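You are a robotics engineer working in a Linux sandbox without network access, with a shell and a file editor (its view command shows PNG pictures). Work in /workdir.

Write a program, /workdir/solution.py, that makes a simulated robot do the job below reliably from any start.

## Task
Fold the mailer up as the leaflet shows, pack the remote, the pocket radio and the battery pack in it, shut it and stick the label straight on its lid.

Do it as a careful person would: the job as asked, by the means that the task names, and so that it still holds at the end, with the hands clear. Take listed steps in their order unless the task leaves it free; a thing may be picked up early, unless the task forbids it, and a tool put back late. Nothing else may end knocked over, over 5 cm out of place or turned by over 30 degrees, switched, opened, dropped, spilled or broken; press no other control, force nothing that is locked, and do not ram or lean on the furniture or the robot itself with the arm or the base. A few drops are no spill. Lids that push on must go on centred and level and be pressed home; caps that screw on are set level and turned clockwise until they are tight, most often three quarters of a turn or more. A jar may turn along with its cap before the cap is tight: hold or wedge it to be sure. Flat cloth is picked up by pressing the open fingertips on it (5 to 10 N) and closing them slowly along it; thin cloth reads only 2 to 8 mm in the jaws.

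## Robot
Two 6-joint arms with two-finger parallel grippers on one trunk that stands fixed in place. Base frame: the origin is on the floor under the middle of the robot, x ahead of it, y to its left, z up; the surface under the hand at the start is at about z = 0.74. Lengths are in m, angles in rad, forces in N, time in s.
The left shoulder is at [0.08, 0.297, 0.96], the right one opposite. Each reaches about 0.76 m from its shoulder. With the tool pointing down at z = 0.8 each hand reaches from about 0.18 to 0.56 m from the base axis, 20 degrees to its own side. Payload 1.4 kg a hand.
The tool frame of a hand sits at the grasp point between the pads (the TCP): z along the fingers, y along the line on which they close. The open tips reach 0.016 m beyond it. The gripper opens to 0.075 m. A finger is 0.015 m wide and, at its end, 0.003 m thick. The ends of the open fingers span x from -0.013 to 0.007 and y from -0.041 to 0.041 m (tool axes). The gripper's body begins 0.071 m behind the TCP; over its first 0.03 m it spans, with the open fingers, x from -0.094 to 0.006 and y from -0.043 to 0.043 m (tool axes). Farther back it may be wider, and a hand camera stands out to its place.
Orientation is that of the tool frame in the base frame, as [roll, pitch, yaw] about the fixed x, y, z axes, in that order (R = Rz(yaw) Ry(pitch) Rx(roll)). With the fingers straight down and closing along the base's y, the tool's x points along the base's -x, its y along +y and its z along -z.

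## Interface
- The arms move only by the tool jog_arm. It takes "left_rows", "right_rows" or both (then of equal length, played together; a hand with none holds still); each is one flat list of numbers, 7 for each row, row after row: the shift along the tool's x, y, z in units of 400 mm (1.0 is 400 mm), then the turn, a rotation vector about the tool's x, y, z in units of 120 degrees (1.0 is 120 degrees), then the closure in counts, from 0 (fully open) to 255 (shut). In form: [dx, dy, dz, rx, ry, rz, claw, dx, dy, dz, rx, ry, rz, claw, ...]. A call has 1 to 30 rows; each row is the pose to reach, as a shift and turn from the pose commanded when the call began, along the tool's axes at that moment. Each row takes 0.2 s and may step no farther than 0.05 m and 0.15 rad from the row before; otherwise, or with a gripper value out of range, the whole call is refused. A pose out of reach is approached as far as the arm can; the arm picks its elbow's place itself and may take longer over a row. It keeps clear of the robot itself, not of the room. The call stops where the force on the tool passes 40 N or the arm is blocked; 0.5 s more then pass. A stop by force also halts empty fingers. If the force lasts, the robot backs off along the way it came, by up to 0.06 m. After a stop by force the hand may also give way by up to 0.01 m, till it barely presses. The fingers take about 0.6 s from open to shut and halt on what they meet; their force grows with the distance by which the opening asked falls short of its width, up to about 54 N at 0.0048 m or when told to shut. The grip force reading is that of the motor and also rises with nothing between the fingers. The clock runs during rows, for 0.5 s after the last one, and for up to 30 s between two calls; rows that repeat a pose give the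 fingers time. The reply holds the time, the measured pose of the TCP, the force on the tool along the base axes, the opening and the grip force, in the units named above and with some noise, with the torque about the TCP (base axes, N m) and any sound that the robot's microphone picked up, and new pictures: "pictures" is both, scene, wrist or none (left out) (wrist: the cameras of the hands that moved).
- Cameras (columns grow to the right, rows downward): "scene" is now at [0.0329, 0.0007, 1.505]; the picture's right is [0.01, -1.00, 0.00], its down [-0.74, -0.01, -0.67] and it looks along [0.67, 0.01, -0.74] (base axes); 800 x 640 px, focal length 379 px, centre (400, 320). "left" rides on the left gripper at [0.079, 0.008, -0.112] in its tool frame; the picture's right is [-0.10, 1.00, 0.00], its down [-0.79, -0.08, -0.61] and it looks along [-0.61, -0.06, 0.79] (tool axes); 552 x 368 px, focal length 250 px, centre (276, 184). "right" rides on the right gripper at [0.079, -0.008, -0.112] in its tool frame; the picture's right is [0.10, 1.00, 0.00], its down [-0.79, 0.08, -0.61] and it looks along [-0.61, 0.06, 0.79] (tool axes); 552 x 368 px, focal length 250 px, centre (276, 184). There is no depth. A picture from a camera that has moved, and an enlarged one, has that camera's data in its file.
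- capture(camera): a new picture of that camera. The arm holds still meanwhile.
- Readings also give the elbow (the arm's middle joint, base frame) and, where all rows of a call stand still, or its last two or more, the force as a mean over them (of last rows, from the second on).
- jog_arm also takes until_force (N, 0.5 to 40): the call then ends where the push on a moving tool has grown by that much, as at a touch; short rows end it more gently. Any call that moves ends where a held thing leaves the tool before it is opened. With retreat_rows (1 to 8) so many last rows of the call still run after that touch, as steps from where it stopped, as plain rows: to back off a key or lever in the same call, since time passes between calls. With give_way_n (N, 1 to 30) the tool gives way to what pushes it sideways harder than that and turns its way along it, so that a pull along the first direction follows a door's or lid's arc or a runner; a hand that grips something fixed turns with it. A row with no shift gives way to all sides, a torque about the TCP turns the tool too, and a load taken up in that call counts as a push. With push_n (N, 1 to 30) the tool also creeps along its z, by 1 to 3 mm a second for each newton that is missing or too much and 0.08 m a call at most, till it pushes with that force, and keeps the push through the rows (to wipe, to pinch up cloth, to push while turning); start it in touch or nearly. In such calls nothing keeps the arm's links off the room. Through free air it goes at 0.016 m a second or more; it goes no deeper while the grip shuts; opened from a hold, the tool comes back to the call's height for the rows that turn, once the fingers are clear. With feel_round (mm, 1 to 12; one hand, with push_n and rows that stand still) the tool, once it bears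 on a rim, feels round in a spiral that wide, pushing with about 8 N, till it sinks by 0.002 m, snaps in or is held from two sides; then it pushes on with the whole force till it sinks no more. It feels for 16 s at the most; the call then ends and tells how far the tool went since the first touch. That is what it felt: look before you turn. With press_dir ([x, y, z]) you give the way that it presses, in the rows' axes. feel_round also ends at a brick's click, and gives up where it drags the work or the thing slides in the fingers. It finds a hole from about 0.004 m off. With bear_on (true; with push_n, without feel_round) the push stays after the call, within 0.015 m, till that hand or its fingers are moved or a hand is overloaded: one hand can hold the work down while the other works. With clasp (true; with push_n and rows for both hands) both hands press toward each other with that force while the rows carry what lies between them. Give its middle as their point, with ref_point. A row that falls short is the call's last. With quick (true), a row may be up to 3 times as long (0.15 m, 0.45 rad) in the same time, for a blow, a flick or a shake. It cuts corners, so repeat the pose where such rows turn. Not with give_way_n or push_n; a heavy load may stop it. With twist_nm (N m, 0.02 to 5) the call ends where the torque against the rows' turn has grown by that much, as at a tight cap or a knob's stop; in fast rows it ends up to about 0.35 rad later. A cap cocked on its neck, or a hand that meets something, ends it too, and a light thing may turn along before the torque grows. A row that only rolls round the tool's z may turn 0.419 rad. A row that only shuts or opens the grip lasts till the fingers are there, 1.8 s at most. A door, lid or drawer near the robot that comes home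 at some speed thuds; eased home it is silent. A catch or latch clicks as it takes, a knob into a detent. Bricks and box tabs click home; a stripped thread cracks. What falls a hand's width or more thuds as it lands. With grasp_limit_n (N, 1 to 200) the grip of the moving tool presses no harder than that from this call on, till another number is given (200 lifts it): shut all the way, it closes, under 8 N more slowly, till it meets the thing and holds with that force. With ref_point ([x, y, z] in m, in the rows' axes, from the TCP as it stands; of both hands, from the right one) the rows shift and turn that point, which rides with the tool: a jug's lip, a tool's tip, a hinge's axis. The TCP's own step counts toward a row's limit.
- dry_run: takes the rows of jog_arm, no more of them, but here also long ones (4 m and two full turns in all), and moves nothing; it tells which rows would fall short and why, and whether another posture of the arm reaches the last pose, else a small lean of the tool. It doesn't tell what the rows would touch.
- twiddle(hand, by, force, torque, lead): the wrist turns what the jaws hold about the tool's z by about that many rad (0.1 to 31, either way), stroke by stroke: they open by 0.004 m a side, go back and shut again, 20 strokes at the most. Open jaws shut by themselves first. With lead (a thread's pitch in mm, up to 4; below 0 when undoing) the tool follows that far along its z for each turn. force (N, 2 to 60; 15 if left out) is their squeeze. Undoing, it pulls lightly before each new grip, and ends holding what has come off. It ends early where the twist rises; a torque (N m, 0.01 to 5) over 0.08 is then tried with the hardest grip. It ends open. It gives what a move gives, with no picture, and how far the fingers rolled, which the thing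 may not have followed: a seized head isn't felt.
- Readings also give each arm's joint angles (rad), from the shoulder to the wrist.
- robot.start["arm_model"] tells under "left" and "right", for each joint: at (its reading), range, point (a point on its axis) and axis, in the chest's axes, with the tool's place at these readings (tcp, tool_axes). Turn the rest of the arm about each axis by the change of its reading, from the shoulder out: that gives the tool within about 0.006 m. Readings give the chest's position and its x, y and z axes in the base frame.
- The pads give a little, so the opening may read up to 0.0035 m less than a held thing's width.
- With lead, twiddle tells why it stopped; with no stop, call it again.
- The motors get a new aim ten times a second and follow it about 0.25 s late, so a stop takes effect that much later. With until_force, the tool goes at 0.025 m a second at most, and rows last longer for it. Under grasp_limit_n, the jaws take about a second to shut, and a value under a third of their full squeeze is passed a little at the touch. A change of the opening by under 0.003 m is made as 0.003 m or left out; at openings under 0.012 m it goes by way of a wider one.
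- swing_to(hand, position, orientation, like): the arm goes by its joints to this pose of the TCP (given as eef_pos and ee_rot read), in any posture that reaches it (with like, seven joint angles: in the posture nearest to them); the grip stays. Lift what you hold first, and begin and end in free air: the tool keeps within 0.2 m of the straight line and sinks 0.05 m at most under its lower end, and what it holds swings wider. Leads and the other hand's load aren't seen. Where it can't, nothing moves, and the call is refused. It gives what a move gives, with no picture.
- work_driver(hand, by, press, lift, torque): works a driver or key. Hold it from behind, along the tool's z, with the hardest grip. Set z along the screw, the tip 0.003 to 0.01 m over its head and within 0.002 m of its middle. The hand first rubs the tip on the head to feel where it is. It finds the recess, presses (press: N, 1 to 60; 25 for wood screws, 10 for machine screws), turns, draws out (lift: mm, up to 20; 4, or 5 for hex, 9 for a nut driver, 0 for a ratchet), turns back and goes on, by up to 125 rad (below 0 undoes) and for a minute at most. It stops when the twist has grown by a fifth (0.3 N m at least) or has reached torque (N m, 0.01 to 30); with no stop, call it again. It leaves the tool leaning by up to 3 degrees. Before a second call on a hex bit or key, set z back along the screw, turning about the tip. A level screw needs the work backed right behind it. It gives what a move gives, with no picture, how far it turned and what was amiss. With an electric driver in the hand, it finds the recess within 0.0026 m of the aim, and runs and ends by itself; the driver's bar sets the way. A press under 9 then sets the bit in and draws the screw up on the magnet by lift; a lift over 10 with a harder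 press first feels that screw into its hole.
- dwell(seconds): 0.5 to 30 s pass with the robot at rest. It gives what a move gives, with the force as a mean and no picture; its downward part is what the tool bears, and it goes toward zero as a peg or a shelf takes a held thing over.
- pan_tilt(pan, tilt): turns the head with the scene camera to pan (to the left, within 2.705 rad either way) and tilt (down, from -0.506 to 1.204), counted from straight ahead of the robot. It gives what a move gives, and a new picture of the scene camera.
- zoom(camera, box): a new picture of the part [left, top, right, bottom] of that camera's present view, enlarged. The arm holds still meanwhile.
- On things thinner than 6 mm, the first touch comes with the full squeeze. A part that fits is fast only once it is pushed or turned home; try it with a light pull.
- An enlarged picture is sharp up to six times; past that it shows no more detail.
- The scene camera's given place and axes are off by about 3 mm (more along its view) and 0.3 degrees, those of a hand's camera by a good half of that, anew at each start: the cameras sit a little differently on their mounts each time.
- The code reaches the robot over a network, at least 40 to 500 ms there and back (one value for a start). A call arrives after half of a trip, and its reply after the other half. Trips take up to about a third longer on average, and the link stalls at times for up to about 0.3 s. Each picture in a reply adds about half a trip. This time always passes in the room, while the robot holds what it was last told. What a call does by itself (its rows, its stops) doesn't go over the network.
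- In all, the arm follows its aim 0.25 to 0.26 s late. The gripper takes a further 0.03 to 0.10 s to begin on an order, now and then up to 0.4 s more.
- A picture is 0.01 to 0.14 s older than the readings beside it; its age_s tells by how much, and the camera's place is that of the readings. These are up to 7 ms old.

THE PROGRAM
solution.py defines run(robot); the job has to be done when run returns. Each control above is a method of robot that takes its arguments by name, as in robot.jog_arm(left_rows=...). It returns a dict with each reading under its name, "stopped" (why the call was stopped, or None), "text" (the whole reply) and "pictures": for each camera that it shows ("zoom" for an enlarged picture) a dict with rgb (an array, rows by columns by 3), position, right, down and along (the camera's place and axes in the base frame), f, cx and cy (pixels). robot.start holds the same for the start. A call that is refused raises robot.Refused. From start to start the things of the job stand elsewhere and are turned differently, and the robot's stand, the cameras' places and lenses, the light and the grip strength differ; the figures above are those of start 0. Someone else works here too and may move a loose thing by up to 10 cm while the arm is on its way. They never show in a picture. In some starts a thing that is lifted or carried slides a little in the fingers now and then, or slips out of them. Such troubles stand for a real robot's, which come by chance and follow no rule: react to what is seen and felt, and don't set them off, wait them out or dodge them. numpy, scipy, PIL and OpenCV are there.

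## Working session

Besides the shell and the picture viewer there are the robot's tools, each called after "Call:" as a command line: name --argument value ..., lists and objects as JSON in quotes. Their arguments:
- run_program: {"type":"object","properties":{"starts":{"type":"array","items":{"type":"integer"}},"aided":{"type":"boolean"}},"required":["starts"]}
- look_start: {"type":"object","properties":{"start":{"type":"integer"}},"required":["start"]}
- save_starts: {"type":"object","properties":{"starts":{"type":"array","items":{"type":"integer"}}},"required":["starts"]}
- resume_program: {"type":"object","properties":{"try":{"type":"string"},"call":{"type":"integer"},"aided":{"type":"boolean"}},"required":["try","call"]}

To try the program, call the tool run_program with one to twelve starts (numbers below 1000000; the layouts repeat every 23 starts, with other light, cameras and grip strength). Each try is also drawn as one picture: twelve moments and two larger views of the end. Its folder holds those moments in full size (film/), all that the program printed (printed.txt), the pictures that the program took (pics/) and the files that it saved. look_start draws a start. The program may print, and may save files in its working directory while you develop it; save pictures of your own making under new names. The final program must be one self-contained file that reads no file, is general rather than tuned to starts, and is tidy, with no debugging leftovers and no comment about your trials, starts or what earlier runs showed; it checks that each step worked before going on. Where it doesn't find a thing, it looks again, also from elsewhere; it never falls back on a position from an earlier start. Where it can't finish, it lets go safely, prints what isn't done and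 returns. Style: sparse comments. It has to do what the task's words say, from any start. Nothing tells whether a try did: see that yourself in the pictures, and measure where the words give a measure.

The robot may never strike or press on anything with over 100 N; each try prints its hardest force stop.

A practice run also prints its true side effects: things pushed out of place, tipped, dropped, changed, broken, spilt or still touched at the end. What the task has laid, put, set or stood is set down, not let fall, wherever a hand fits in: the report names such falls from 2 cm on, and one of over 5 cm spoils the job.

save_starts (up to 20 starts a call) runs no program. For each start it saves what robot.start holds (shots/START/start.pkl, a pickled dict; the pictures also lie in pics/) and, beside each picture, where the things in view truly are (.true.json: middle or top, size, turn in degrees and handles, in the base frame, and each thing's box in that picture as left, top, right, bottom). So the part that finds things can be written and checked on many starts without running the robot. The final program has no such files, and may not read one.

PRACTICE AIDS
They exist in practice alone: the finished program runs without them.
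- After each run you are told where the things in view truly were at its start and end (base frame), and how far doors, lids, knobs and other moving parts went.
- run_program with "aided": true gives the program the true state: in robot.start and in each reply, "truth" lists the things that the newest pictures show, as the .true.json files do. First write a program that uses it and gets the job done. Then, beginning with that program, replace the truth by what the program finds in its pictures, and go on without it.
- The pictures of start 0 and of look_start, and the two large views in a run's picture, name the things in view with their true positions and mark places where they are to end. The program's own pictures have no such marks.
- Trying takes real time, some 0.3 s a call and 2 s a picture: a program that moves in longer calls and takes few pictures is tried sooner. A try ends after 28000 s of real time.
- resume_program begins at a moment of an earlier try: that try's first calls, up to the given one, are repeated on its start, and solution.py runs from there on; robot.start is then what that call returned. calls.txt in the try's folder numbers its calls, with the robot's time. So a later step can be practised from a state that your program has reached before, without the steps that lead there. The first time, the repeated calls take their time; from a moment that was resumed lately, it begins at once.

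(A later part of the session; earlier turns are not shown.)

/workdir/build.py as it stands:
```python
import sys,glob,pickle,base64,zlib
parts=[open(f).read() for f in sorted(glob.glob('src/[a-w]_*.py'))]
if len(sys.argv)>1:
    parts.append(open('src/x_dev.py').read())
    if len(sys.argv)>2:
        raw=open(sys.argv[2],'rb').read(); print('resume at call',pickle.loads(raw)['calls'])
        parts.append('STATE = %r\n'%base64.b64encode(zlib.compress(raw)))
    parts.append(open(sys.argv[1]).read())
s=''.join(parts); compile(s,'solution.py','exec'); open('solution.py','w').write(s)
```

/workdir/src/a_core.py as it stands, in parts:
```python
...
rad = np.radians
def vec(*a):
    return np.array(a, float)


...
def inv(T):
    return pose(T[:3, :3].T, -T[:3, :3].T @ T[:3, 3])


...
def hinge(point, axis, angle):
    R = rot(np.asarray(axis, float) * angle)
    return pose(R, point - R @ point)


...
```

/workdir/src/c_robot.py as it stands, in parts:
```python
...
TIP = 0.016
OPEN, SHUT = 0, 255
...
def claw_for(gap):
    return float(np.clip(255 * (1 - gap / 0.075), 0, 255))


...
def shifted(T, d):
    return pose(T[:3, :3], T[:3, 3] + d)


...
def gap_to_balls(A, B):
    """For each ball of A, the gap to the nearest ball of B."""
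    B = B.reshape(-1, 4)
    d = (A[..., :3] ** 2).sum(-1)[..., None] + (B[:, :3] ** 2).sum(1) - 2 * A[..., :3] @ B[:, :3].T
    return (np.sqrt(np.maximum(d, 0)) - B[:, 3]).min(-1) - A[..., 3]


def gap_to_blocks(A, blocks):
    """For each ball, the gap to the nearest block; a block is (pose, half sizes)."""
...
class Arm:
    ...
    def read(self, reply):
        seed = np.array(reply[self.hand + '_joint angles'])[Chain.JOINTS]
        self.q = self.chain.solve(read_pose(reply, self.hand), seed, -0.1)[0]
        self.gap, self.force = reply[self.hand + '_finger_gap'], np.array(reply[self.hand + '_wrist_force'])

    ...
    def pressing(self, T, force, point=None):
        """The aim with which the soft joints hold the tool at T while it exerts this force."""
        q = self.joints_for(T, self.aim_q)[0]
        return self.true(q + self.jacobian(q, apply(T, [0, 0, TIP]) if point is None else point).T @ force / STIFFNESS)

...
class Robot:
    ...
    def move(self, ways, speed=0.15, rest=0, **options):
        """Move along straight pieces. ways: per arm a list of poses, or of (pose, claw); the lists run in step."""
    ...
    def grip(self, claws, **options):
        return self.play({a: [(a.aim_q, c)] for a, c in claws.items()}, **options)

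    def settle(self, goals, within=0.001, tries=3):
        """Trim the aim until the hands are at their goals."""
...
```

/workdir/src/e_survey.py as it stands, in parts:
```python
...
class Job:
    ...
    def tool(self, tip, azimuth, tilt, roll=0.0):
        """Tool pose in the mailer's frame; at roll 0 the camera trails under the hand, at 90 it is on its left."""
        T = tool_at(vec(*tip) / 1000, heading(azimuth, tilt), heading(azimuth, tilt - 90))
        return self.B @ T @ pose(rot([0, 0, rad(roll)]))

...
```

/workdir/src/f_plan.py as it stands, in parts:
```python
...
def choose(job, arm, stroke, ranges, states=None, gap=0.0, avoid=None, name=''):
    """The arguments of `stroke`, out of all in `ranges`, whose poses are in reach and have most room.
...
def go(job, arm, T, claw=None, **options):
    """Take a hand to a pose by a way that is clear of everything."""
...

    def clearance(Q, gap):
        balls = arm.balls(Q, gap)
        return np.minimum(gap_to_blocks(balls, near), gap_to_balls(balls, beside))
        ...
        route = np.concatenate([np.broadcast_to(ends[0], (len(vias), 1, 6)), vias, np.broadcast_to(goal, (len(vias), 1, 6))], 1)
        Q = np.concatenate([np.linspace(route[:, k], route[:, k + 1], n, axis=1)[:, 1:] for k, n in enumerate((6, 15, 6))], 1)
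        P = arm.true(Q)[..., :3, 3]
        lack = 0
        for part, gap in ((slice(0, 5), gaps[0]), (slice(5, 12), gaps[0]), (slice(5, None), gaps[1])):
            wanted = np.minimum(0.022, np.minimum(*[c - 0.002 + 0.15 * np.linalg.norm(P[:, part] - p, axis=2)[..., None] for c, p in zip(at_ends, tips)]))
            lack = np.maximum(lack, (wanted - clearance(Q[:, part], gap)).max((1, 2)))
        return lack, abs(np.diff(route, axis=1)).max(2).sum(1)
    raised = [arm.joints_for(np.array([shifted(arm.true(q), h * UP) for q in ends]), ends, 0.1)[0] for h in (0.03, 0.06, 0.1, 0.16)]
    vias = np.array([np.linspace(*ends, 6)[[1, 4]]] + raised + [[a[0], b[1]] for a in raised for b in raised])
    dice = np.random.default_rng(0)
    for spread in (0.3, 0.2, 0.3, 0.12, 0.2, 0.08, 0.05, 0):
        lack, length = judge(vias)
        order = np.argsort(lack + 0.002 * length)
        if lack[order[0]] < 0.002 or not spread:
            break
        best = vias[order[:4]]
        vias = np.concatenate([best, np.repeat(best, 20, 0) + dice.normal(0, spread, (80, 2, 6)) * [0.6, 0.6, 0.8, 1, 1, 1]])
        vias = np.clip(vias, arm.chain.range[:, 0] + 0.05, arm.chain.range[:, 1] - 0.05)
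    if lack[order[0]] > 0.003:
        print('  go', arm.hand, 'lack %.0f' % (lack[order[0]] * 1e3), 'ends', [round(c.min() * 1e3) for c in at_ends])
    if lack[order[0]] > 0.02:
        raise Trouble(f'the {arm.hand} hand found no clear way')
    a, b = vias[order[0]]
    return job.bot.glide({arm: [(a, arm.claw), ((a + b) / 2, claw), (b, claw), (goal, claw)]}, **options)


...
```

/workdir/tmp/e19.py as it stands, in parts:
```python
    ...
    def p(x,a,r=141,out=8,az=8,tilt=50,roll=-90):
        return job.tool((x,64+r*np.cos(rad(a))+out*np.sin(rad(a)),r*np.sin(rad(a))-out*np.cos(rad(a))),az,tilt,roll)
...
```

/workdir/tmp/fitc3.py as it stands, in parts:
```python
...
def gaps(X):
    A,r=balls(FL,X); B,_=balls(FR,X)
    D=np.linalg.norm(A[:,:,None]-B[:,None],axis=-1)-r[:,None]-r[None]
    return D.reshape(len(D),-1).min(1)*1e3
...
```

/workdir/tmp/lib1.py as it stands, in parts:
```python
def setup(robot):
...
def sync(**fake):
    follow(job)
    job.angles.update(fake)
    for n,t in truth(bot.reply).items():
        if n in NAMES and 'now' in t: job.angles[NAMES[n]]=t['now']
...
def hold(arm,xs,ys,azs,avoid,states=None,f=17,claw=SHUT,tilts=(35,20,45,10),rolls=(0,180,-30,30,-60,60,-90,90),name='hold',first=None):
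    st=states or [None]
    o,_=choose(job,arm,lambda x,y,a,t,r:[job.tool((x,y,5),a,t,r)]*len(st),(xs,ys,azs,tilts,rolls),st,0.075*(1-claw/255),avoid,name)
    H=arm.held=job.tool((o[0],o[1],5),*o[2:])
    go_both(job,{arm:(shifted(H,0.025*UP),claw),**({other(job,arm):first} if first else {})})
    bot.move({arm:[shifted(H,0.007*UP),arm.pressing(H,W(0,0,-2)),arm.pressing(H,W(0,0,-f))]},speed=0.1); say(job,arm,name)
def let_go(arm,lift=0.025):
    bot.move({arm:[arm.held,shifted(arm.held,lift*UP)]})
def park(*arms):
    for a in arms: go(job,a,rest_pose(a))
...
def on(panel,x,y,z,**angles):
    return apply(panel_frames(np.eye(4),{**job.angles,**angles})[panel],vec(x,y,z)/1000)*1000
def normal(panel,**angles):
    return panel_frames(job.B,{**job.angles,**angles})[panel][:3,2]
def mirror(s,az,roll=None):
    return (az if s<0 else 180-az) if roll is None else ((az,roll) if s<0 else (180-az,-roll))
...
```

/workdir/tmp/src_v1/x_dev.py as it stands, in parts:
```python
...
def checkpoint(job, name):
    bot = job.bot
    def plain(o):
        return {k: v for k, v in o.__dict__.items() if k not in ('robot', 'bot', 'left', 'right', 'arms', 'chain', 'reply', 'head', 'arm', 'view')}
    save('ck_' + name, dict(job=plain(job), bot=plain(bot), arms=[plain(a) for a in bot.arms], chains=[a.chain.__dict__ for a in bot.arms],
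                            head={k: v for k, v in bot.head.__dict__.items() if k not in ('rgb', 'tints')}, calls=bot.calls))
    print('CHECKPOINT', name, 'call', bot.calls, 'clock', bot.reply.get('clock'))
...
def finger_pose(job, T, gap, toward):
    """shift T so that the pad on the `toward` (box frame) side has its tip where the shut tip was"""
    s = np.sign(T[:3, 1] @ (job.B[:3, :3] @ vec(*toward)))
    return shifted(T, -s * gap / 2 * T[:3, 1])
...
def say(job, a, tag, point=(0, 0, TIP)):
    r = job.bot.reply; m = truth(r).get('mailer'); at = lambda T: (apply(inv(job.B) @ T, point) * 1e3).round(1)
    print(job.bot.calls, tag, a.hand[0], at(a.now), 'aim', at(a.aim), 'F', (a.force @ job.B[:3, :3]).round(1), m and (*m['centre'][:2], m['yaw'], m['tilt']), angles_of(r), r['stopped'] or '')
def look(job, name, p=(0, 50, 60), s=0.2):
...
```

View /workdir/runs/023_start5/sheet.png

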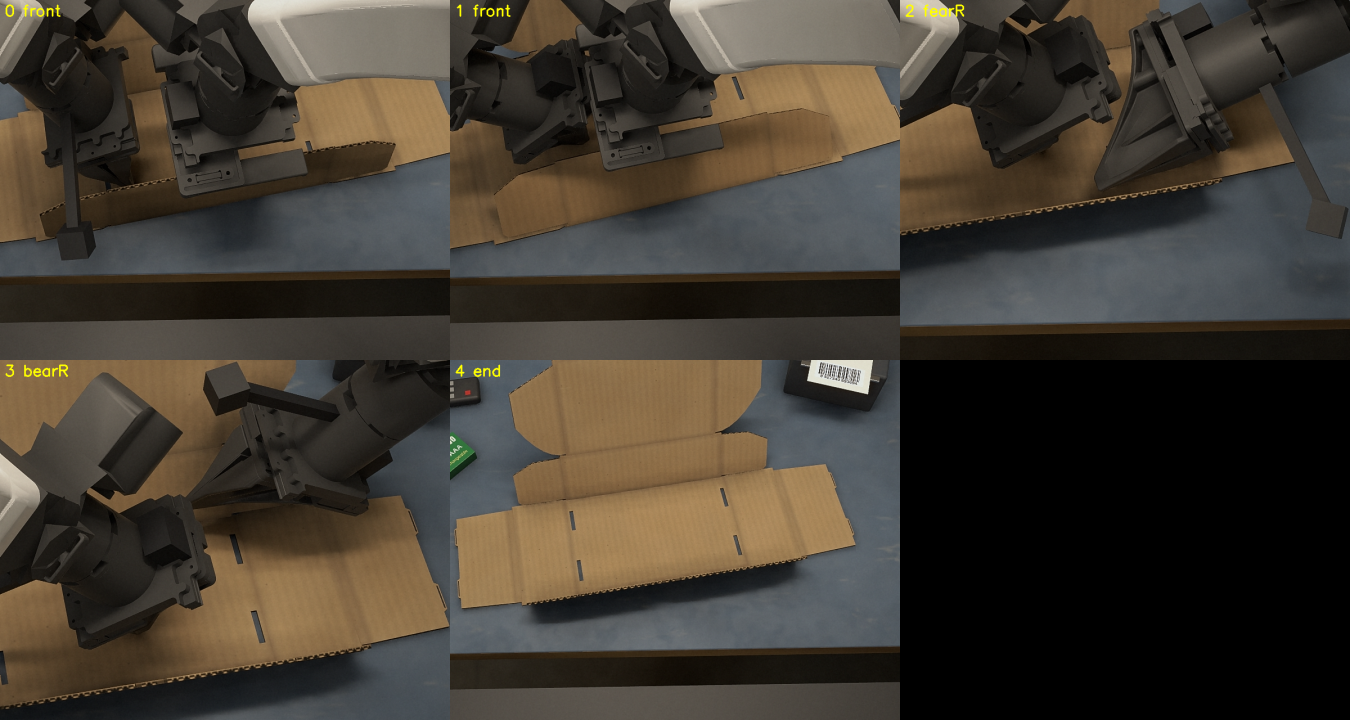

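```bash
cd /workdir && cat tmp/e10.py | head -60; grep -n "go \|lack" runs/023_start5/printed.txt; cat tmp/e20b.py
```

```text
def slide(job,arm,goal,deep):
    bot=job.bot
    P=lambda z: job.tool((0,20,z),90,0,0)
    bot.move({arm:(P(10),OPEN)}); bot.move({arm:P(deep)},speed=0.05); s1(job,arm,'press')
    D=goal@inv(job.B)
    for t in (0.33,0.66,1):
        bot.move({arm:blend(P(deep),D@P(deep),t)},speed=0.06); s1(job,arm,'slid')
    T=arm.now
    bot.move({arm:[T,shifted(T,0.03*UP)]}); follow(job); s1(job,arm,'up')
    if not truth(bot.reply): job.B=goal
def run(robot):
    job=restore(robot)
    bot,L,R=job.bot,job.left,job.right
    bot.swing(R,job.tool((0,20,50),90,0,0)); follow(job)
    slide(job,R,flat_pose(0.42,0.0,-np.pi/2),-20)
    hold=lambda z,dy=0,dx=0: job.tool((55+dx,-10+dy,z),180,35,0)
    bot.move({R:[(hold(50),SHUT),hold(12)]})
    bot.move({R:hold(-28)},speed=0.05); s1(job,R,'hold'); follow(job)
    def say(tag,off):
        r=bot.reply; T=truth(r); m=T.get('mailer')
        print(tag,(job.tip_of(L)-off).round(1),'aim',(apply(inv(job.B)@L.aim,[0,0,TIP])*1e3-off).round(1),'F',L.force,m and (m['centre'],m['yaw'],m['tilt']),{n:t['now'] for n,t in T.items() if t.get('now')},r['stopped'] or '')
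    def f(a,r,dz=0):
        return finger_pose(job,job.tool((-65,-64-r*np.cos(rad(a)),r*np.sin(rad(a))+dz),90,22,90),0.075,(0,-1,-1))
    off=apply(inv(job.B)@f(0,0),[0,0,TIP])*1e3-vec(-65,-64,0)
    bot.swing(L,f(0,72,50)); bot.move({L:(f(0,72,8),OPEN)}); bot.settle({L:f(0,72,8)})
    bot.move({L:f(0,72,-2)},speed=0.03); say('down',off)
    bot.move({L:[f(0,70,1),f(0,55,1)]},speed=0.03); say('push',off)
    bot.move({L:f(0,42,2),R:hold(-28,-10)},speed=0.03); say('push',off)
    for z in (5,8,12,16,22,28,34):
        bot.move({L:f(0,42-z/4,z)},speed=0.03); say(z,off)
    bot.move({L:f(0,75,34),R:hold(-28)},speed=0.05); say('off',off); follow(job)
    bot.move({L:f(0,75,90)})
    def g(a,r,dz=0,t=22):
        return finger_pose(job,job.tool((-103-r*np.cos(rad(a)),0,r*np.sin(rad(a))+dz),0,t,-90),0.075,(-1,0,-1))
    off=apply(inv(job.B)@g(0,0),[0,0,TIP])*1e3-vec(-103,0,0)
    bot.travel({L:g(0,142,90)}); bot.move({L:g(0,142,8)}); bot.settle({L:g(0,142,8)})
    bot.move({L:g(0,142,-2)},speed=0.03); say('down',off)
    bot.move({L:[g(0,140,1),g(0,122,1)]},speed=0.03); say('push',off)
    for a in (4,8,12,16,20,25,30,40,50,60):
        bot.move({L:g(a,120)},speed=0.04); say(a,off)
    wsnap(job,L,'side')
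    bot.move({L:g(55,160)},speed=0.1); say('off',off)
    bot.call('dwell',seconds=5); say('later',off)
    checkpoint(job,'a')
1:  choose push lid left [0, -40] room 4 slack 0.64
2:  choose hold right [205, 10, 165, 35, 0] room 19 slack 0.54
7:  choose front right [10, 50] room 4 slack 0.73
8:  choose hold left [-70, -30, 0, 20, -90] room 10 slack 1.11
17:  choose front right [15, 35] room 12 slack 0.78
18:  choose hold left [-70, 20, 0, 45, 0] room 3 slack 0.88
28:  choose fearR right [10, 0, 63, -90] room 8 slack 0.49
29:  choose hold left [40, 0, 0, 35, 0] room 17 slack 1.22
38:  choose bearR right [-5, 0, 35, 180] room -3 slack 0.49
39:  choose hold left [15, -20, 0, 35, 0] room 13 slack 1.18
def run(robot):
    setup(robot)
    def spot(x,a,r,out=0): return (x,64+r*np.cos(rad(a))+out*np.sin(rad(a)),r*np.sin(rad(a))-out*np.cos(rad(a)))
    def pad(a,az,k,x=-120,r=150): return finger_pose(job,job.tool(spot(x,a,r),az,60+min(a,30)/4,-90+k*a),0.075,(0,-np.sin(rad(a))/2,-1) if 0 else (0,0,-1))
    A=(2,15,35,60,80,95)
    (az,k),swept=choose(job,L,lambda az,k:[pad(a,az,k) for a in A],((25,30,20,35),(0.4,0.3,0.5,0.2,0)),[{'back':a+9} for a in A],0.075,name='lift lid')
    go(job,L,shifted(pad(2,az,k,-175),0.02*UP),OPEN)
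    H=R.held=job.tool((30,-110,5),90,0,-90)
    bot.move({R:[(shifted(H,0.05*UP),SHUT),shifted(H,0.007*UP),R.pressing(H,W(0,0,-6))]},speed=0.1); say(job,R,'seesaw')
    bot.move({L:[pad(2,az,k,-175),pad(2,az,k,-120)]}); say(job,L,'under')
    let_go(R,0.06); say(job,R,'released'); sync()
    hold(R,(0,20,40),(25,18),(160,140,180,120),swept,[{'back':a+5} for a in A])
    for a in (15,30,45,60):
        bot.move({L:L.pressing(pad(a,az,k),W(1,-3*np.sin(rad(a)),3*np.cos(rad(a))))},speed=0.1); say(job,L,f'arc {a}')
    look(job,'60',(0,100,60),.2); sync(back=60)
    if job.angles['back']<10: return
    for a in (75,85,95):
        bot.move({L:L.pressing(pad(a,az,k),W(1,-2*np.sin(rad(a)),2*np.cos(rad(a))))},speed=0.1); say(job,L,f'arc {a}')
    look(job,'105',(0,50,60),.2); sync(back=105)
    bot.move({L:[pad(a,az,k) for a in (75,60,45,35)]+[pad(32,az,k,-185)]}); say(job,L,'back'); sync(back=48)
    let_go(R)
    checkpoint(job,'b105')
    def tip(a,turn,x):
        t=np.interp(a,(40,90,140,170),(0,1,2,3)); f=lambda *v: np.interp(t,range(4),v)
        return job.tool(spot(f(-120,x,x,x),a,f(140,130,100,55),3),f(22,-20,-20,-20)+turn,f(58,48,35,25),-90)
    A=(34,60,90,115,140,155,170)
    (turn,x),swept=choose(job,L,lambda *o:[tip(a,*o) for a in A],((0,8,-8,16),(-20,-40,0)),[{'back':a+f} for a,f in zip(A,(15,12,0,0,0,0,0))],0,name='push lid')
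    hold(R,(205,195),(10,-10),(180,165,195,150),swept,[{'back':a} for a in A],claw=OPEN,rolls=(0,180))
    go(job,L,shifted(tip(34,turn,x),W(-.05,0,0)),SHUT)
    bot.move({L:[tip(a,turn,x) for a in (34,48,60,75,90)]}); say(job,L,'90')
    for a in (115,140,155,168):
        bot.move({L:[tip(a-7,turn,x),tip(a,turn,x)]},speed=0.1); say(job,L,f'arc {a}')
    bot.move({L:L.pressing(tip(176,turn,x),W(0,0,-8))},speed=0.05); say(job,L,f'pressed')
    look(job,'flat',(0,0,0),0.2)
    bot.move({L:[tip(a,turn,x) for a in (168,155,140,128,115,100,90,75,60)]}); say(job,L,f'back'); sync(back=80)
    let_go(R)
    park(L,R)
    checkpoint(job,'back')
    look(job,'up',(0,50,60),0.2); say(job,L,'out')
```

```bash
cd /workdir && python3 - <<'EOF'
s=open('src/f_plan.py').read()
old=s[s.index("    def clearance(Q, gap):"):s.index("    raised = [")]
new='''    def clearance(balls):
        return np.minimum(gap_to_blocks(balls, near), gap_to_balls(balls, beside))
    ends = np.array([arm.aim_q, goal])
    at_ends = [arm.balls(q, g) for q, g in zip(ends, gaps)]
    at_ends = [(b[:, :3], clearance(b)) for b in at_ends]

    def judge(vias):
        route = np.concatenate([np.broadcast_to(ends[0], (len(vias), 1, 6)), vias, np.broadcast_to(goal, (len(vias), 1, 6))], 1)
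        Q = np.concatenate([np.linspace(route[:, k], route[:, k + 1], n, axis=1)[:, 1:] for k, n in enumerate((8, 17, 8))], 1)
        lack = 0
        for part, gap in [(slice(0, 16), gaps[0]), (slice(7, None), gaps[1])] if gaps[0] != gaps[1] else [(slice(None), gaps[0])]:
            balls = arm.balls(Q[:, part], gap)
            P = balls[..., :3]
            wanted = np.minimum(0.022, np.minimum(*[c - 0.002 + 0.15 * np.linalg.norm(P - p, axis=-1) for p, c in at_ends]))
            stride = np.linalg.norm(np.gradient(P, axis=1), axis=-1)
            lack = np.maximum(lack, (wanted + np.maximum(stride / 2 - 0.012, 0) - clearance(balls)).max((1, 2)))
        return lack, abs(np.diff(route, axis=1)).max(2).sum(1)
'''
s=s.replace(old,new).replace("[round(c.min() * 1e3) for c in at_ends]","[round(c.min() * 1e3) for _, c in at_ends]")
open('src/f_plan.py','w').write(s)
EOF
cat > tmp/e22b.py <<'EOF'
def ear_plan(name,s,avoid=None):
    arm=L if s<0 else R; ear=name+('L' if s<0 else 'R'); t=-1 if name=='fear' else 1
    def tip(e,a0,a1,tilt,roll):
        az,roll=mirror(s,-t*np.interp(e,(0,150),(a0,a1)),roll)
        return job.tool(on(ear,s*145,t*90,-4,**{ear:e}),az,tilt,roll)
    E=(-15,0,30,60,90,120,145)
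    o,swept=choose(job,arm,lambda *o:[tip(e,*o) for e in E],((40,25,10,-5),(-20,-35,0,-50),(45,35,55,63),(-90,-45,0,-135,180)),[{ear:max(e,0)} for e in E],0,avoid,name=ear)
    return ear,lambda e:tip(e,*o),swept
def ear_stroke(arm,ear,tip):
    go(job,arm,tip(-25),SHUT)
    for e in (30,60,90,120,145):
        bot.move({arm:[arm.pressing(tip(k),(3.5-k/100)*normal(ear,**{ear:k})) for k in (e-15,e)]},speed=0.12); say(job,arm,f'{ear} {e}')
    look(job,ear,(80,0,30),0.12)
    bot.move({arm:[tip(e) for e in (135,120,100,80,60,45)]}); say(job,arm,'back'); sync(**{ear:75})
def run(robot):
    setup(robot); s=1; arm=R; S='R'
    plans=[ear_plan(n,s) for n in ('fear','bear')]
    hold(L,(-30,-50,-10),(0,-15),(0,20,-20),np.concatenate([p[2] for p in plans]),tilts=(35,20),first=(plans[0][1](-25),SHUT))
    sync()
    for n in ('fear','bear'):
        ear,tip,_=ear_plan(n,s,L.balls(L.q,0))
        ear_stroke(arm,ear,tip)
    checkpoint(job,'earsR')
    def pad(a,r,dz=0,t=45):
        return finger_pose(job,job.tool((103+r*np.cos(rad(a)),0,r*np.sin(rad(a))+dz),180,t,90),0.075,(1,0,-1))
    pt=lambda:(0,np.sign(pad(0,0)[:3,1]@W(1,0,-1))*arm.gap/2,TIP)
    go(job,arm,pad(0,146,30),OPEN); bot.move({arm:pad(0,146,8)}); bot.settle({arm:pad(0,146,8)},0.002,1); say(job,arm,'above',pt())
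    bot.move({arm:[pad(0,145,-2),pad(0,142,0.5),pad(0,120,0.5)]},speed=0.04); say(job,arm,'scoop',pt())
    for a in (10,25,45,70):
        bot.move({arm:[arm.pressing(pad(k,120,0,45-k/3),3*normal('outerR',outerR=k)) for k in (a-7,a)]},speed=0.08); say(job,arm,f'arc {a}',pt())
    bot.move({arm:[pad(55,120,0,27),pad(35,120,0,33),pad(20,135,0,38),pad(20,160,0,38)]}); say(job,arm,'back',pt()); sync(outerR=30)
    look(job,'lifted',(110,0,30),0.14)
    checkpoint(job,'liftR')
    park(R)
EOF
cat tmp/lib1.py tmp/e22b.py > tmp/e22.py && python3 build.py tmp/e22.py runs/023_start5/ck_walls.pkl && time python3 tmp/fake.py | cut -c1-200
```

```text
resume at call 104
  choose fearR right [40, -20, 45, -135] room 3 slack 0.38
  choose bearR right [-5, 0, 35, 180] room -2 slack 0.61
  choose hold left [-30, 0, 0, 35, 0] room 22 slack 1.11
108 hold l [-95.9 -31.5 -53.4] aim [-92.3 -28.6 -50.1] F [0. 0. 0.] None {} 
  choose fearR right [40, -20, 45, -135] room 3 slack 0.38
110 fearR 30 r [139.  -46.9  40.1] aim [140.  -47.2  40.6] F [0. 0. 0.] None {} 
111 fearR 60 r [120.8 -35.5  44.2] aim [121.5 -35.6  45.1] F [0. 0. 0.] None {} 
112 fearR 90 r [ 98.5 -33.   43.8] aim [ 98.8 -32.8  45.3] F [0. 0. 0.] None {} 
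113 fearR 120 r [ 77.1 -40.   40. ] aim [ 77.4 -39.6  41.5] F [0. 0. 0.] None {} 
114 fearR 145 r [ 63.8 -52.2  34.5] aim [ 64.  -51.8  36. ] F [0. 0. 0.] None {} 
115 LOOK 0 fearR {}
116 back r [136.  -47.   37.2] aim [135.7 -47.   35.7] F [0. 0. 0.] None {} 
  choose bearR right [-5, -35, 55, -45] room -1 slack 0.52
118 bearR 30 r [132.7  46.8  37.3] aim [132.2  46.7  35.5] F [0. 0. 0.] None {} 
119 bearR 60 r [114.2  32.4  45.3] aim [115.8  32.9  43.5] F [0. 0. 0.] None {} 
120 bearR 90 r [95.3 28.5 47.6] aim [96.1 29.2 46.8] F [0. 0. 0.] None {} 
121 bearR 120 r [76.3 36.6 45.8] aim [77.1 37.2 44.9] F [0. 0. 0.] None {} 
122 bearR 145 r [64.3 48.4 36.5] aim [65.1 51.1 39.9] F [0. 0. 0.] None {} 
123 LOOK 1 bearR {}
124 back r [136.5  49.2  35.6] aim [135.7  48.7  36.5] F [0. 0. 0.] None {} 
CHECKPOINT earsR call 124 clock 40.1
127 above r [249.5   1.2   8.8] aim [248.9   1.7  10. ] F [0. 0. 0.] None {} 
128 scoop r [221.4   0.3   2. ] aim [223.   -0.    0.5] F [0. 0. 0.] None {} 
129 arc 10 r [213.8   0.5  30.6] aim [214.5   1.2  29.6] F [0. 0. 0.] None {} 
130 arc 25 r [201.6   0.2  59.8] aim [202.2   0.7  59. ] F [0. 0. 0.] None {} 
131 arc 45 r [174.8  -0.5  92.5] aim [175.4   0.1  91.7] F [0. 0. 0.] None {} 
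132 arc 70 r [129.1   1.4 119.1] aim [129.6  -0.2 116.9] F [0. 0. 0.] None {} 
133 back r [255.1  -0.3  53.4] aim [253.4  -0.   54.7] F [0. 0. 0.] None {} 
134 LOOK 2 lifted {}
CHECKPOINT liftR call 134 clock 55.400000000000006
sim time 58.2
real	0m9.549s
user	0m9.100s
sys	0m0.563s
```

Call:
resume_program --try "runs/023_start5" --call 104 --aided true

```text
start 5: the program ran to its end; ended at 274 s after 30 calls; force stops 0; side effects: parcel is still touched; picture: runs/024_start5/film.png
truly, at the start (base frame, m): mailer middle [0.365, -0.052, 0.741], turned -82.0 degrees; remote middle [0.586, 0.256, 0.748], turned 99.0 degrees; mailer inside top [0.369, -0.051, 0.743], turned -82.0 degrees; pocket radio middle [0.322, 0.414, 0.749], turned 83.0 degrees; battery pack middle [0.488, 0.218, 0.748], turned -44.0 degrees; label middle [0.594, -0.294, 0.815], turned -107.0 degrees; mailer front wall middle [0.27, -0.065, 0.741], turned to 0.0 degrees (shut 90.0, open 0.0); mailer right front ear middle [0.289, -0.192, 0.741], turned to -0.0 degrees (shut 90.0, open 0.0); mailer right outer wall middle [0.384, -0.186, 0.741], turned to 0.0 degrees (shut 90.0, open 0.0); mailer back wall middle [0.461, -0.038, 0.741], turned to -0.0 degrees (shut 90.0, open 0.0); mailer right wall top middle [0.389, -0.222, 0.741], turned to 0.0 degrees (shut 90.0, open 0.0); mailer left front ear middle [0.253, 0.062, 0.741], turned to -0.0 degrees (shut 90.0, open 0.0); mailer left outer wall middle [0.346, 0.083, 0.741], turned to 0.0 degrees (shut 90.0, open 0.0); mailer right back ear middle [0.477, -0.166, 0.741], turned to 0.0 degrees (shut 90.0, open 0.0); mailer right inner wall middle [0.394, -0.257, 0.741], turned to 0.0 degrees (shut 90.0, open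 0.0); mailer left wall top middle [0.341, 0.119, 0.741], turned to 0.0 degrees (shut 90.0, open 0.0)
truly, at the end (base frame, m): mailer middle [0.362, -0.054, 0.741], turned -77.0 degrees; remote middle [0.586, 0.256, 0.748], turned 99.0 degrees; mailer inside top [0.366, -0.053, 0.743], turned -77.0 degrees; battery pack middle [0.488, 0.218, 0.748], turned -44.0 degrees; label middle [0.594, -0.294, 0.815], turned -107.0 degrees; mailer front wall middle [0.285, -0.073, 0.77], turned to 61.5 degrees (shut 90.0, open 0.0); mailer left outer wall middle [0.331, 0.078, 0.742], turned to 0.0 degrees (shut 90.0, open 0.0); mailer back wall middle [0.442, -0.036, 0.769], turned to 56.7 degrees (shut 90.0, open 0.0); mailer left front ear middle [0.256, 0.053, 0.769], turned to -0.1 degrees (shut 90.0, open 0.0); mailer left wall top middle [0.323, 0.113, 0.742], turned to 1.0 degrees (shut 90.0, open 0.0); mailer right front ear middle [0.334, -0.172, 0.782], turned to 74.0 degrees (shut 90.0, open 0.0); mailer left inner wall middle [0.315, 0.147, 0.743], turned to 1.0 degrees (shut 90.0, open 0.0); mailer right back ear middle [0.444, -0.147, 0.783], turned to 72.7 degrees (shut 90.0, open 0.0); mailer lid middle [0.492, -0.024, 0.848], turned to 0.7 degrees (shut 90.0, open 0.0); mailer left lid wing middle [0.46, 0.087, 0.853], turned to 17.7 degrees (shut 90.0, open 0.0); mailer right outer wall middle [0.394, -0.187, 0.742], turned to 0.0 degrees (shut 90.0, open 0.0)
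truly, parts that move: mailer front wall turns from 90 (shut) to 0 (open) degrees: 0 at the start, 0 to 134 on the way, 61.5 at the end; mailer right front ear turns from 90 (shut) to 0 (open) degrees: -0 at the start, -0 to 143.9 on the way, 74 at the end; mailer right outer wall turns from 90 (shut) to 0 (open) degrees: 0 at the start, -0.1 to 0.7 on the way, 0 at the end; mailer back wall turns from 90 (shut) to 0 (open) degrees: -0 at the start, -0 to 138.2 on the way, 56.7 at the end; mailer right wall top turns from 90 (shut) to 0 (open) degrees: 0 at the start, -0.3 to 0 on the way, -0.3 at the end; mailer left front ear turns from 90 (shut) to 0 (open) degrees: -0 at the start, -0.1 to -0 on the way, -0.1 at the end; mailer left outer wall turns from 90 (shut) to 0 (open) degrees: 0 at the start, 0 to 0.3 on the way, 0 at the end; mailer right back ear turns from 90 (shut) to 0 (open) degrees: 0 at the start, -4.9 to 140.8 on the way, 72.7 at the end
.3  51.7  32.6] aim [132.2  46.7  35.5] F [ 2.5  6.1 -2.2] (0.362, -0.054, -77.0, 0) {'bearR': 39.1, 'front': 61.5, 'back': 67.7, 'fearR': 74.1} 
119 bearR 60 r [120.5  37.8  40.8] aim [115.8  32.9  43.5] F [ 5.3  6.7 -4.4] (0.362, -0.054, -77.0, 0) {'bearR': 65.8, 'front': 61.5, 'back': 67.7, 'fearR': 74.1} 
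120 bearR 90 r [98.4 30.1 45. ] aim [96.1 29.2 46.8] F [ 3.2  2.3 -2.7] (0.362, -0.054, -77.0, 0) {'bearR': 96.2, 'fearR': 74.1, 'front': 61.5, 'back': 67.2} 
121 bearR 120 r [78.2 34.9 42.9] aim [77.1 37.2 44.9] F [ 3.4  5.6 -3.6] (0.362, -0.054, -77.0, 0) {'bearR': 120.3, 'fearR': 74.1, 'front': 61.5, 'back': 61.4, 'bearL': -0.8} 
122 bearR 145 r [65.9 48.5 37.9] aim [65.1 51.1 39.9] F [ 1.3 -0.5  2.5] (0.362, -0.054, -77.0, 0) {'bearR': 140.8, 'back': 56.6, 'front': 61.5, 'fearR': 74.1, 'bearL': -0.8} 
123 LOOK 1 bearR {'bearR': 140.8, 'back': 56.6, 'front': 61.5, 'fearR': 74.1, 'bearL': -0.8}
124 back r [136.   49.6  35.9] aim [135.7  48.7  36.5] F [ 3.5  6.1 -3. ] (0.362, -0.054, -77.0, 0) {'bearR': 72.8, 'front': 61.5, 'back': 56.7, 'fearR': 74.1} 
CHECKPOINT earsR call 124 clock 256.8
126 above r [249.4  -1.3   7.6] aim [248.8  -0.    8.2] F [0.2 1.4 1.9] (0.362, -0.054, -77.0, 0) {'front': 61.5, 'back': 56.7, 'bearL': -0.8, 'topL': 1.0, 'fearR': 74.1} 
127 scoop r [237.3   6.5   4.5] aim [222.9  -0.    0.6] F [6.2 2.6 1.8] (0.362, -0.054, -77.0, 0) {'front': 61.5, 'back': 56.7, 'bearL': -0.8, 'bearR': 72.8, 'fearR': 74.1} 
128 arc 10 r [214.5   0.5  28.8] aim [214.3   1.2  29.7] F [ 2.1  3.3 -1.8] (0.362, -0.054, -77.0, 0) {'front': 61.5, 'back': 56.7, 'bearR': 72.8, 'fearR': 74.1, 'bearL': -0.8} 
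129 arc 25 r [201.1   0.3  59.1] aim [202.    0.7  59.1] F [ 0.4 -0.5  0.4] (0.362, -0.054, -77.0, 0) {'front': 61.5, 'back': 56.7, 'bearR': 72.8, 'fearR': 74.1, 'bearL': -0.8} 
130 arc 45 r [174.8  -0.3  91.5] aim [175.2   0.1  91.8] F [ 3.5  6.4 -1.2] (0.362, -0.054, -77.0, 0) {'front': 61.5, 'back': 56.7, 'fearR': 74.1, 'bearR': 72.8, 'bearL': -0.8, 'topL': 1.0} 
131 arc 70 r [130.5   0.5 118.3] aim [129.4  -0.2 117. ] F [ 1.2  2.3 -0.7] (0.362, -0.054, -77.0, 0) {'front': 61.5, 'back': 56.7, 'fearR': 74.1, 'bearL': -0.8, 'bearR': 72.8, 'topL': 1.0} 
132 back r [254.8   0.7  55.4] aim [253.2  -0.   54.9] F [-2.7 -3.9  0.4] (0.362, -0.054, -77.0, 0) {'front': 61.5, 'back': 56.7, 'bearL': -0.8, 'topL': 1.0, 'bearR': 72.7} 
133 LOOK 2 lifted {'front': 61.5, 'back': 56.7, 'bearL': -0.8, 'topL': 1.0, 'bearR': 72.7}
CHECKPOINT liftR call 133 clock None
```

```bash
cd /workdir && head -20 runs/024_start5/printed.txt | cut -c1-260
```

```text
  choose fearR right [40, -20, 45, -135] room 3 slack 0.38
  choose bearR right [-5, 0, 35, 180] room -2 slack 0.61
  choose hold left [-30, 0, 0, 35, 0] room 22 slack 1.11
108 hold l [-37.1  -3.4   4. ] aim [-92.3 -28.6 -50.1] F [-3.8 -2.6 21.8] (0.362, -0.054, -77.0, 0) {'front': 69.4, 'back': 66.6, 'bearL': -0.8, 'topL': 1.1, 'lid': 0.8} 
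  choose fearR right [40, -20, 45, -135] room 3 slack 0.38
110 fearR 30 r [140.6 -53.1  35.9] aim [140.  -47.2  40.6] F [-2.6 -4.   2.2] (0.362, -0.054, -77.0, 0) {'fearR': 33.1, 'front': 74.8, 'back': 66.6, 'bearL': -0.8, 'topL': 1.1, 'bearR': -0.8} 
111 fearR 60 r [124.3 -37.5  41.4] aim [121.5 -35.6  45.1] F [-1.2 -4.7  2.7] (0.362, -0.054, -77.0, 0) {'fearR': 64.1, 'front': 75.2, 'back': 66.6, 'bearL': -0.8, 'bearR': -0.8, 'topL': 1.1} 
112 fearR 90 r [101.3 -30.3  43.9] aim [ 98.8 -32.8  45.3] F [-0.8 -2.7  1.3] (0.362, -0.054, -77.0, 0) {'fearR': 95.3, 'front': 68.7, 'back': 66.6, 'bearR': -0.8, 'bearL': -0.8, 'topL': 1.1} 
113 fearR 120 r [ 78.8 -36.8  40.9] aim [ 77.4 -39.6  41.5] F [ 0.6 -5.4  3. ] (0.362, -0.054, -77.0, 0) {'fearR': 122.1, 'front': 64.2, 'back': 66.6, 'bearL': -0.8, 'bearR': -0.8, 'topL': 1.1} 
114 fearR 145 r [ 65.5 -47.6  36.1] aim [ 64.  -51.8  36. ] F [ 0.6  4.9 -1.5] (0.362, -0.054, -77.0, 0) {'fearR': 143.9, 'front': 61.5, 'back': 66.6, 'bearL': -0.8, 'topL': 1.1, 'bearR': -0.8} 
115 LOOK 0 fearR {'fearR': 143.9, 'front': 61.5, 'back': 66.6, 'bearL': -0.8, 'topL': 1.1, 'bearR': -0.8}
116 back r [136.1 -47.9  34.6] aim [135.7 -47.   35.7] F [ 1.9  1.5 -1.3] (0.362, -0.054, -77.0, 0) {'fearR': 74.1, 'front': 61.5, 'back': 66.6, 'bearL': -0.8, 'topL': 1.1} 
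  choose bearR right [-5, -35, 55, -45] room -1 slack 0.52
118 bearR 30 r [135.3  51.7  32.6] aim [132.2  46.7  35.5] F [ 2.5  6.1 -2.2] (0.362, -0.054, -77.0, 0) {'bearR': 39.1, 'front': 61.5, 'back': 67.7, 'fearR': 74.1} 
119 bearR 60 r [120.5  37.8  40.8] aim [115.8  32.9  43.5] F [ 5.3  6.7 -4.4] (0.362, -0.054, -77.0, 0) {'bearR': 65.8, 'front': 61.5, 'back': 67.7, 'fearR': 74.1} 
120 bearR 90 r [98.4 30.1 45. ] aim [96.1 29.2 46.8] F [ 3.2  2.3 -2.7] (0.362, -0.054, -77.0, 0) {'bearR': 96.2, 'fearR': 74.1, 'front': 61.5, 'back': 67.2} 
121 bearR 120 r [78.2 34.9 42.9] aim [77.1 37.2 44.9] F [ 3.4  5.6 -3.6] (0.362, -0.054, -77.0, 0) {'bearR': 120.3, 'fearR': 74.1, 'front': 61.5, 'back': 61.4, 'bearL': -0.8} 
122 bearR 145 r [65.9 48.5 37.9] aim [65.1 51.1 39.9] F [ 1.3 -0.5  2.5] (0.362, -0.054, -77.0, 0) {'bearR': 140.8, 'back': 56.6, 'front': 61.5, 'fearR': 74.1, 'bearL': -0.8} 
123 LOOK 1 bearR {'bearR': 140.8, 'back': 56.6, 'front': 61.5, 'fearR': 74.1, 'bearL': -0.8}
124 back r [136.   49.6  35.9] aim [135.7  48.7  36.5] F [ 3.5  6.1 -3. ] (0.362, -0.054, -77.0, 0) {'bearR': 72.8, 'front': 61.5, 'back': 56.7, 'fearR': 74.1} 
```

View /workdir/runs/024_start5/sheet.png

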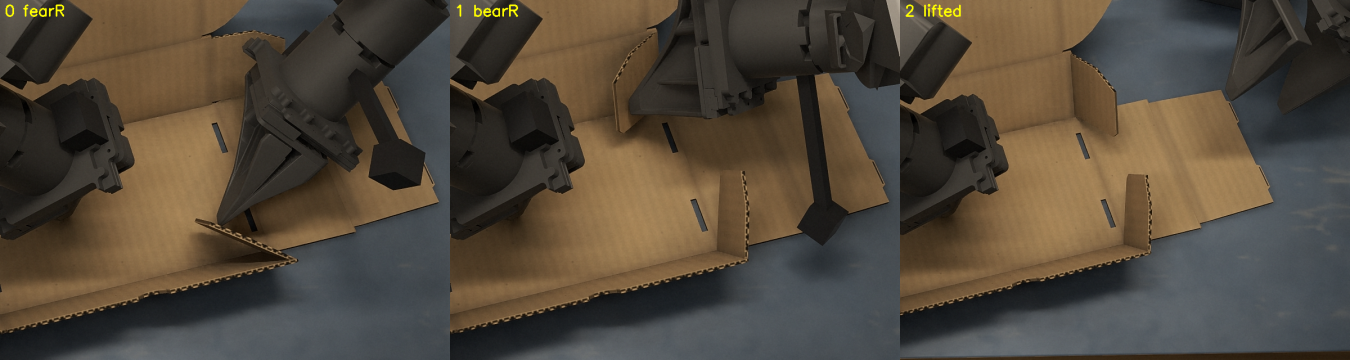

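```bash
cd /workdir
cat > tmp/e23b.py <<'EOF'
def clamp(arm,x=45,wall=62):
    s=1 if arm is R else -1
    C=lambda dy,z: job.tool((s*x,-64+dy,z),*mirror(s,0)and(180,30) if s>0 else (0,30),0)
    dy=-33*np.cos(rad(wall))
    go(job,arm,C(dy,80),OPEN)
    bot.move({arm:C(dy,14)}); 
    bot.move({arm:[(C(-8,11),120),(C(0,10),SHUT)]},speed=0.03,rest=2,grasp_limit_n=35); say(job,arm,f'clamped {arm.gap}')
    arm.held=C(0,6)
    bot.move({arm:arm.pressing(arm.held,W(0,0,-15))},speed=0.1); say(job,arm,'pressed')
def run(robot):
    setup(robot); s=1; arm=R; S='R'
    let_go(L); sync()
    clamp(L); sync(front=90)
    look(job,'clamp',(30,0,30),0.16)
    def tip(o,f,r,tilt,gap=0):
        T=job.tool(on('innerR',175+r,0,-3,outerR=o,topR=f/2,innerR=f/2),180,tilt,90)
        return finger_pose(job,T,gap,(-1,0,0))
    U=job.tool((225,0,6),180,50,90)
    go(job,arm,shifted(U,W(0.035,0,0.006)),SHUT)
    tilted=job.B@hinge(vec(-0.238,0,0),vec(0,-1,0),rad(5))@inv(job.B)@L.held
    bot.move({L:[L.held,tilted]}); say(job,L,'tilted')
    look(job,'tilt',(130,0,30),0.16)
    bot.move({arm:[shifted(U,W(0.02,0,0)),U]},speed=0.08); say(job,arm,'under')
    bot.move({L:[L.held,L.pressing(L.held,W(0,0,-15))]},speed=0.1); say(job,L,'down'); sync()
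    for a in (15,35,60):
        bot.move({arm:[arm.pressing(tip(k,0,48,50-k/5),3*normal('outerR',outerR=k)) for k in (a-8,a)]},speed=0.1); say(job,arm,f'arc {a}')
    checkpoint(job,'o60')
    for o,f,t in ((80,0,32),(95,5,28),(98,25,22),(98,45,16),(96,70,8),(92,92,0)):
        ang=dict(outerR=o,topR=f/2,innerR=f/2)
        bot.move({arm:arm.pressing(tip(o,f,48,t),5*normal('innerR',**ang))},speed=0.08); say(job,arm,f'roll {o} {f}')
        if f in (5,45,92): look(job,f'roll {f}',(80,0,50),0.12)
    checkpoint(job,'flat')
    ang=dict(outerR=92,topR=46,innerR=46)
    bot.move({arm:(arm.pressing(tip(92,100,48,0,0.075),4*normal('innerR',**ang)),OPEN)},speed=0.04); say(job,arm,'open')
    for f in (120,135,150):
        ang=dict(outerR=90,topR=f/2,innerR=f/2)
        bot.move({arm:arm.pressing(tip(90,f,48,0,0.075),4*normal('innerR',**ang))},speed=0.06); say(job,arm,f'down {f}')
    look(job,'down',(80,0,50),0.12)
    checkpoint(job,'straddle')
    bot.move({arm:[(job.tool((102,0,18),180,0,90),128),(job.tool((100,0,14),180,0,90),SHUT)]},speed=0.02,rest=5,grasp_limit_n=40); say(job,arm,f'squeezed {arm.gap}')
    look(job,'squeezed',(80,0,50),0.12)
    bot.grip({arm:claw_for(0.04)}); say(job,arm,'opened')
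    bot.move({arm:job.tool((100,0,100),180,0,90)}); sync()
    park(R); look(job,'end',(60,0,30),0.12)
    checkpoint(job,'sideR')
EOF
sed -i 's/\*mirror(s,0)and(180,30) if s>0 else (0,30),0)/180*(s>0),30,0)/' tmp/e23b.py
cat tmp/lib1.py tmp/e23b.py > tmp/e23.py && python3 build.py tmp/e23.py runs/024_start5/ck_earsR.pkl && time python3 tmp/fake.py | cut -c1-200
```

```text
resume at call 124
128 clamped 0.0 l [-45.  -63.3   8.8] aim [-45. -64.  10.] F [0. 0. 0.] None {} 
129 pressed l [-101.6  -81.7  -36.6] aim [-96.9 -81.3 -33.7] F [0. 0. 0.] None {} 
130 LOOK 0 clamp {}
132 tilted l [-46.8 -63.9  24.2] aim [-46.3 -64.   22.8] F [0. 0. 0.] None {} 
133 LOOK 1 tilt {}
134 under r [223.6   0.6   7.6] aim [225.  -0.   6.] F [0. 0. 0.] None {} 
135 down l [-100.8  -83.5  -36.7] aim [-96.9 -81.3 -33.7] F [0. 0. 0.] None {} 
136 arc 15 r [212.9   1.4  39.6] aim [213.6   1.7  38.7] F [0. 0. 0.] None {} 
137 arc 35 r [193.4   0.4  77.4] aim [194.1   0.9  76.6] F [0. 0. 0.] None {} 
138 arc 60 r [154.1  -0.8 111.9] aim [154.8  -0.1 111.3] F [0. 0. 0.] None {} 
CHECKPOINT o60 call 138 clock 23.900000000000002
139 roll 80 0 r [106.8  -2.3 129.1] aim [107.4  -1.6 128.5] F [0. 0. 0.] None {} 
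140 roll 95 5 r [ 72.9  -3.3 126.7] aim [ 73.5  -2.5 126.1] F [0. 0. 0.] None {} 
141 LOOK 2 roll 5 {}
142 roll 98 25 r [ 53.7  -3.9 113.4] aim [ 54.2  -3.1 113.8] F [0. 0. 0.] None {} 
143 roll 98 45 r [44.3 -2.1 97. ] aim [45.1 -3.5 98.3] F [0. 0. 0.] None {} 
144 LOOK 3 roll 45 {}
145 roll 96 70 r [43.1 -2.6 76.3] aim [44.  -3.9 77.6] F [0. 0. 0.] None {} 
146 roll 92 92 r [50.8 -4.2 60.4] aim [51.4 -4.2 61.5] F [0. 0. 0.] None {} 
147 LOOK 4 roll 92 {}
CHECKPOINT flat call 147 clock 32.6
148 open r [89.  -3.4 58.1] aim [87.5 -3.5 57.1] F [0. 0. 0.] None {} 
149 down 120 r [104.3  -5.9  39.7] aim [102.   -4.   42.6] F [0. 0. 0.] None {} 
150 down 135 r [114.5  -6.   29.5] aim [112.3  -3.9  32.4] F [0. 0. 0.] None {} 
151 down 150 r [126.4  -5.6  21.8] aim [124.1  -3.4  24.7] F [0. 0. 0.] None {} 
152 LOOK 5 down {}
CHECKPOINT straddle call 152 clock 38.300000000000004
153 squeezed 0.0 r [98.7 -2.5 11.3] aim [100.  -0.  14.] F [0. 0. 0.] None {} 
154 LOOK 6 squeezed {}
155 opened r [98.7 -2.5 11.3] aim [100.  -0.  14.] F [0. 0. 0.] None {} 
158 LOOK 7 end {}
CHECKPOINT sideR call 158 clock 47.9
sim time 47.9
real	0m1.742s
user	0m1.621s
sys	0m0.254s
```

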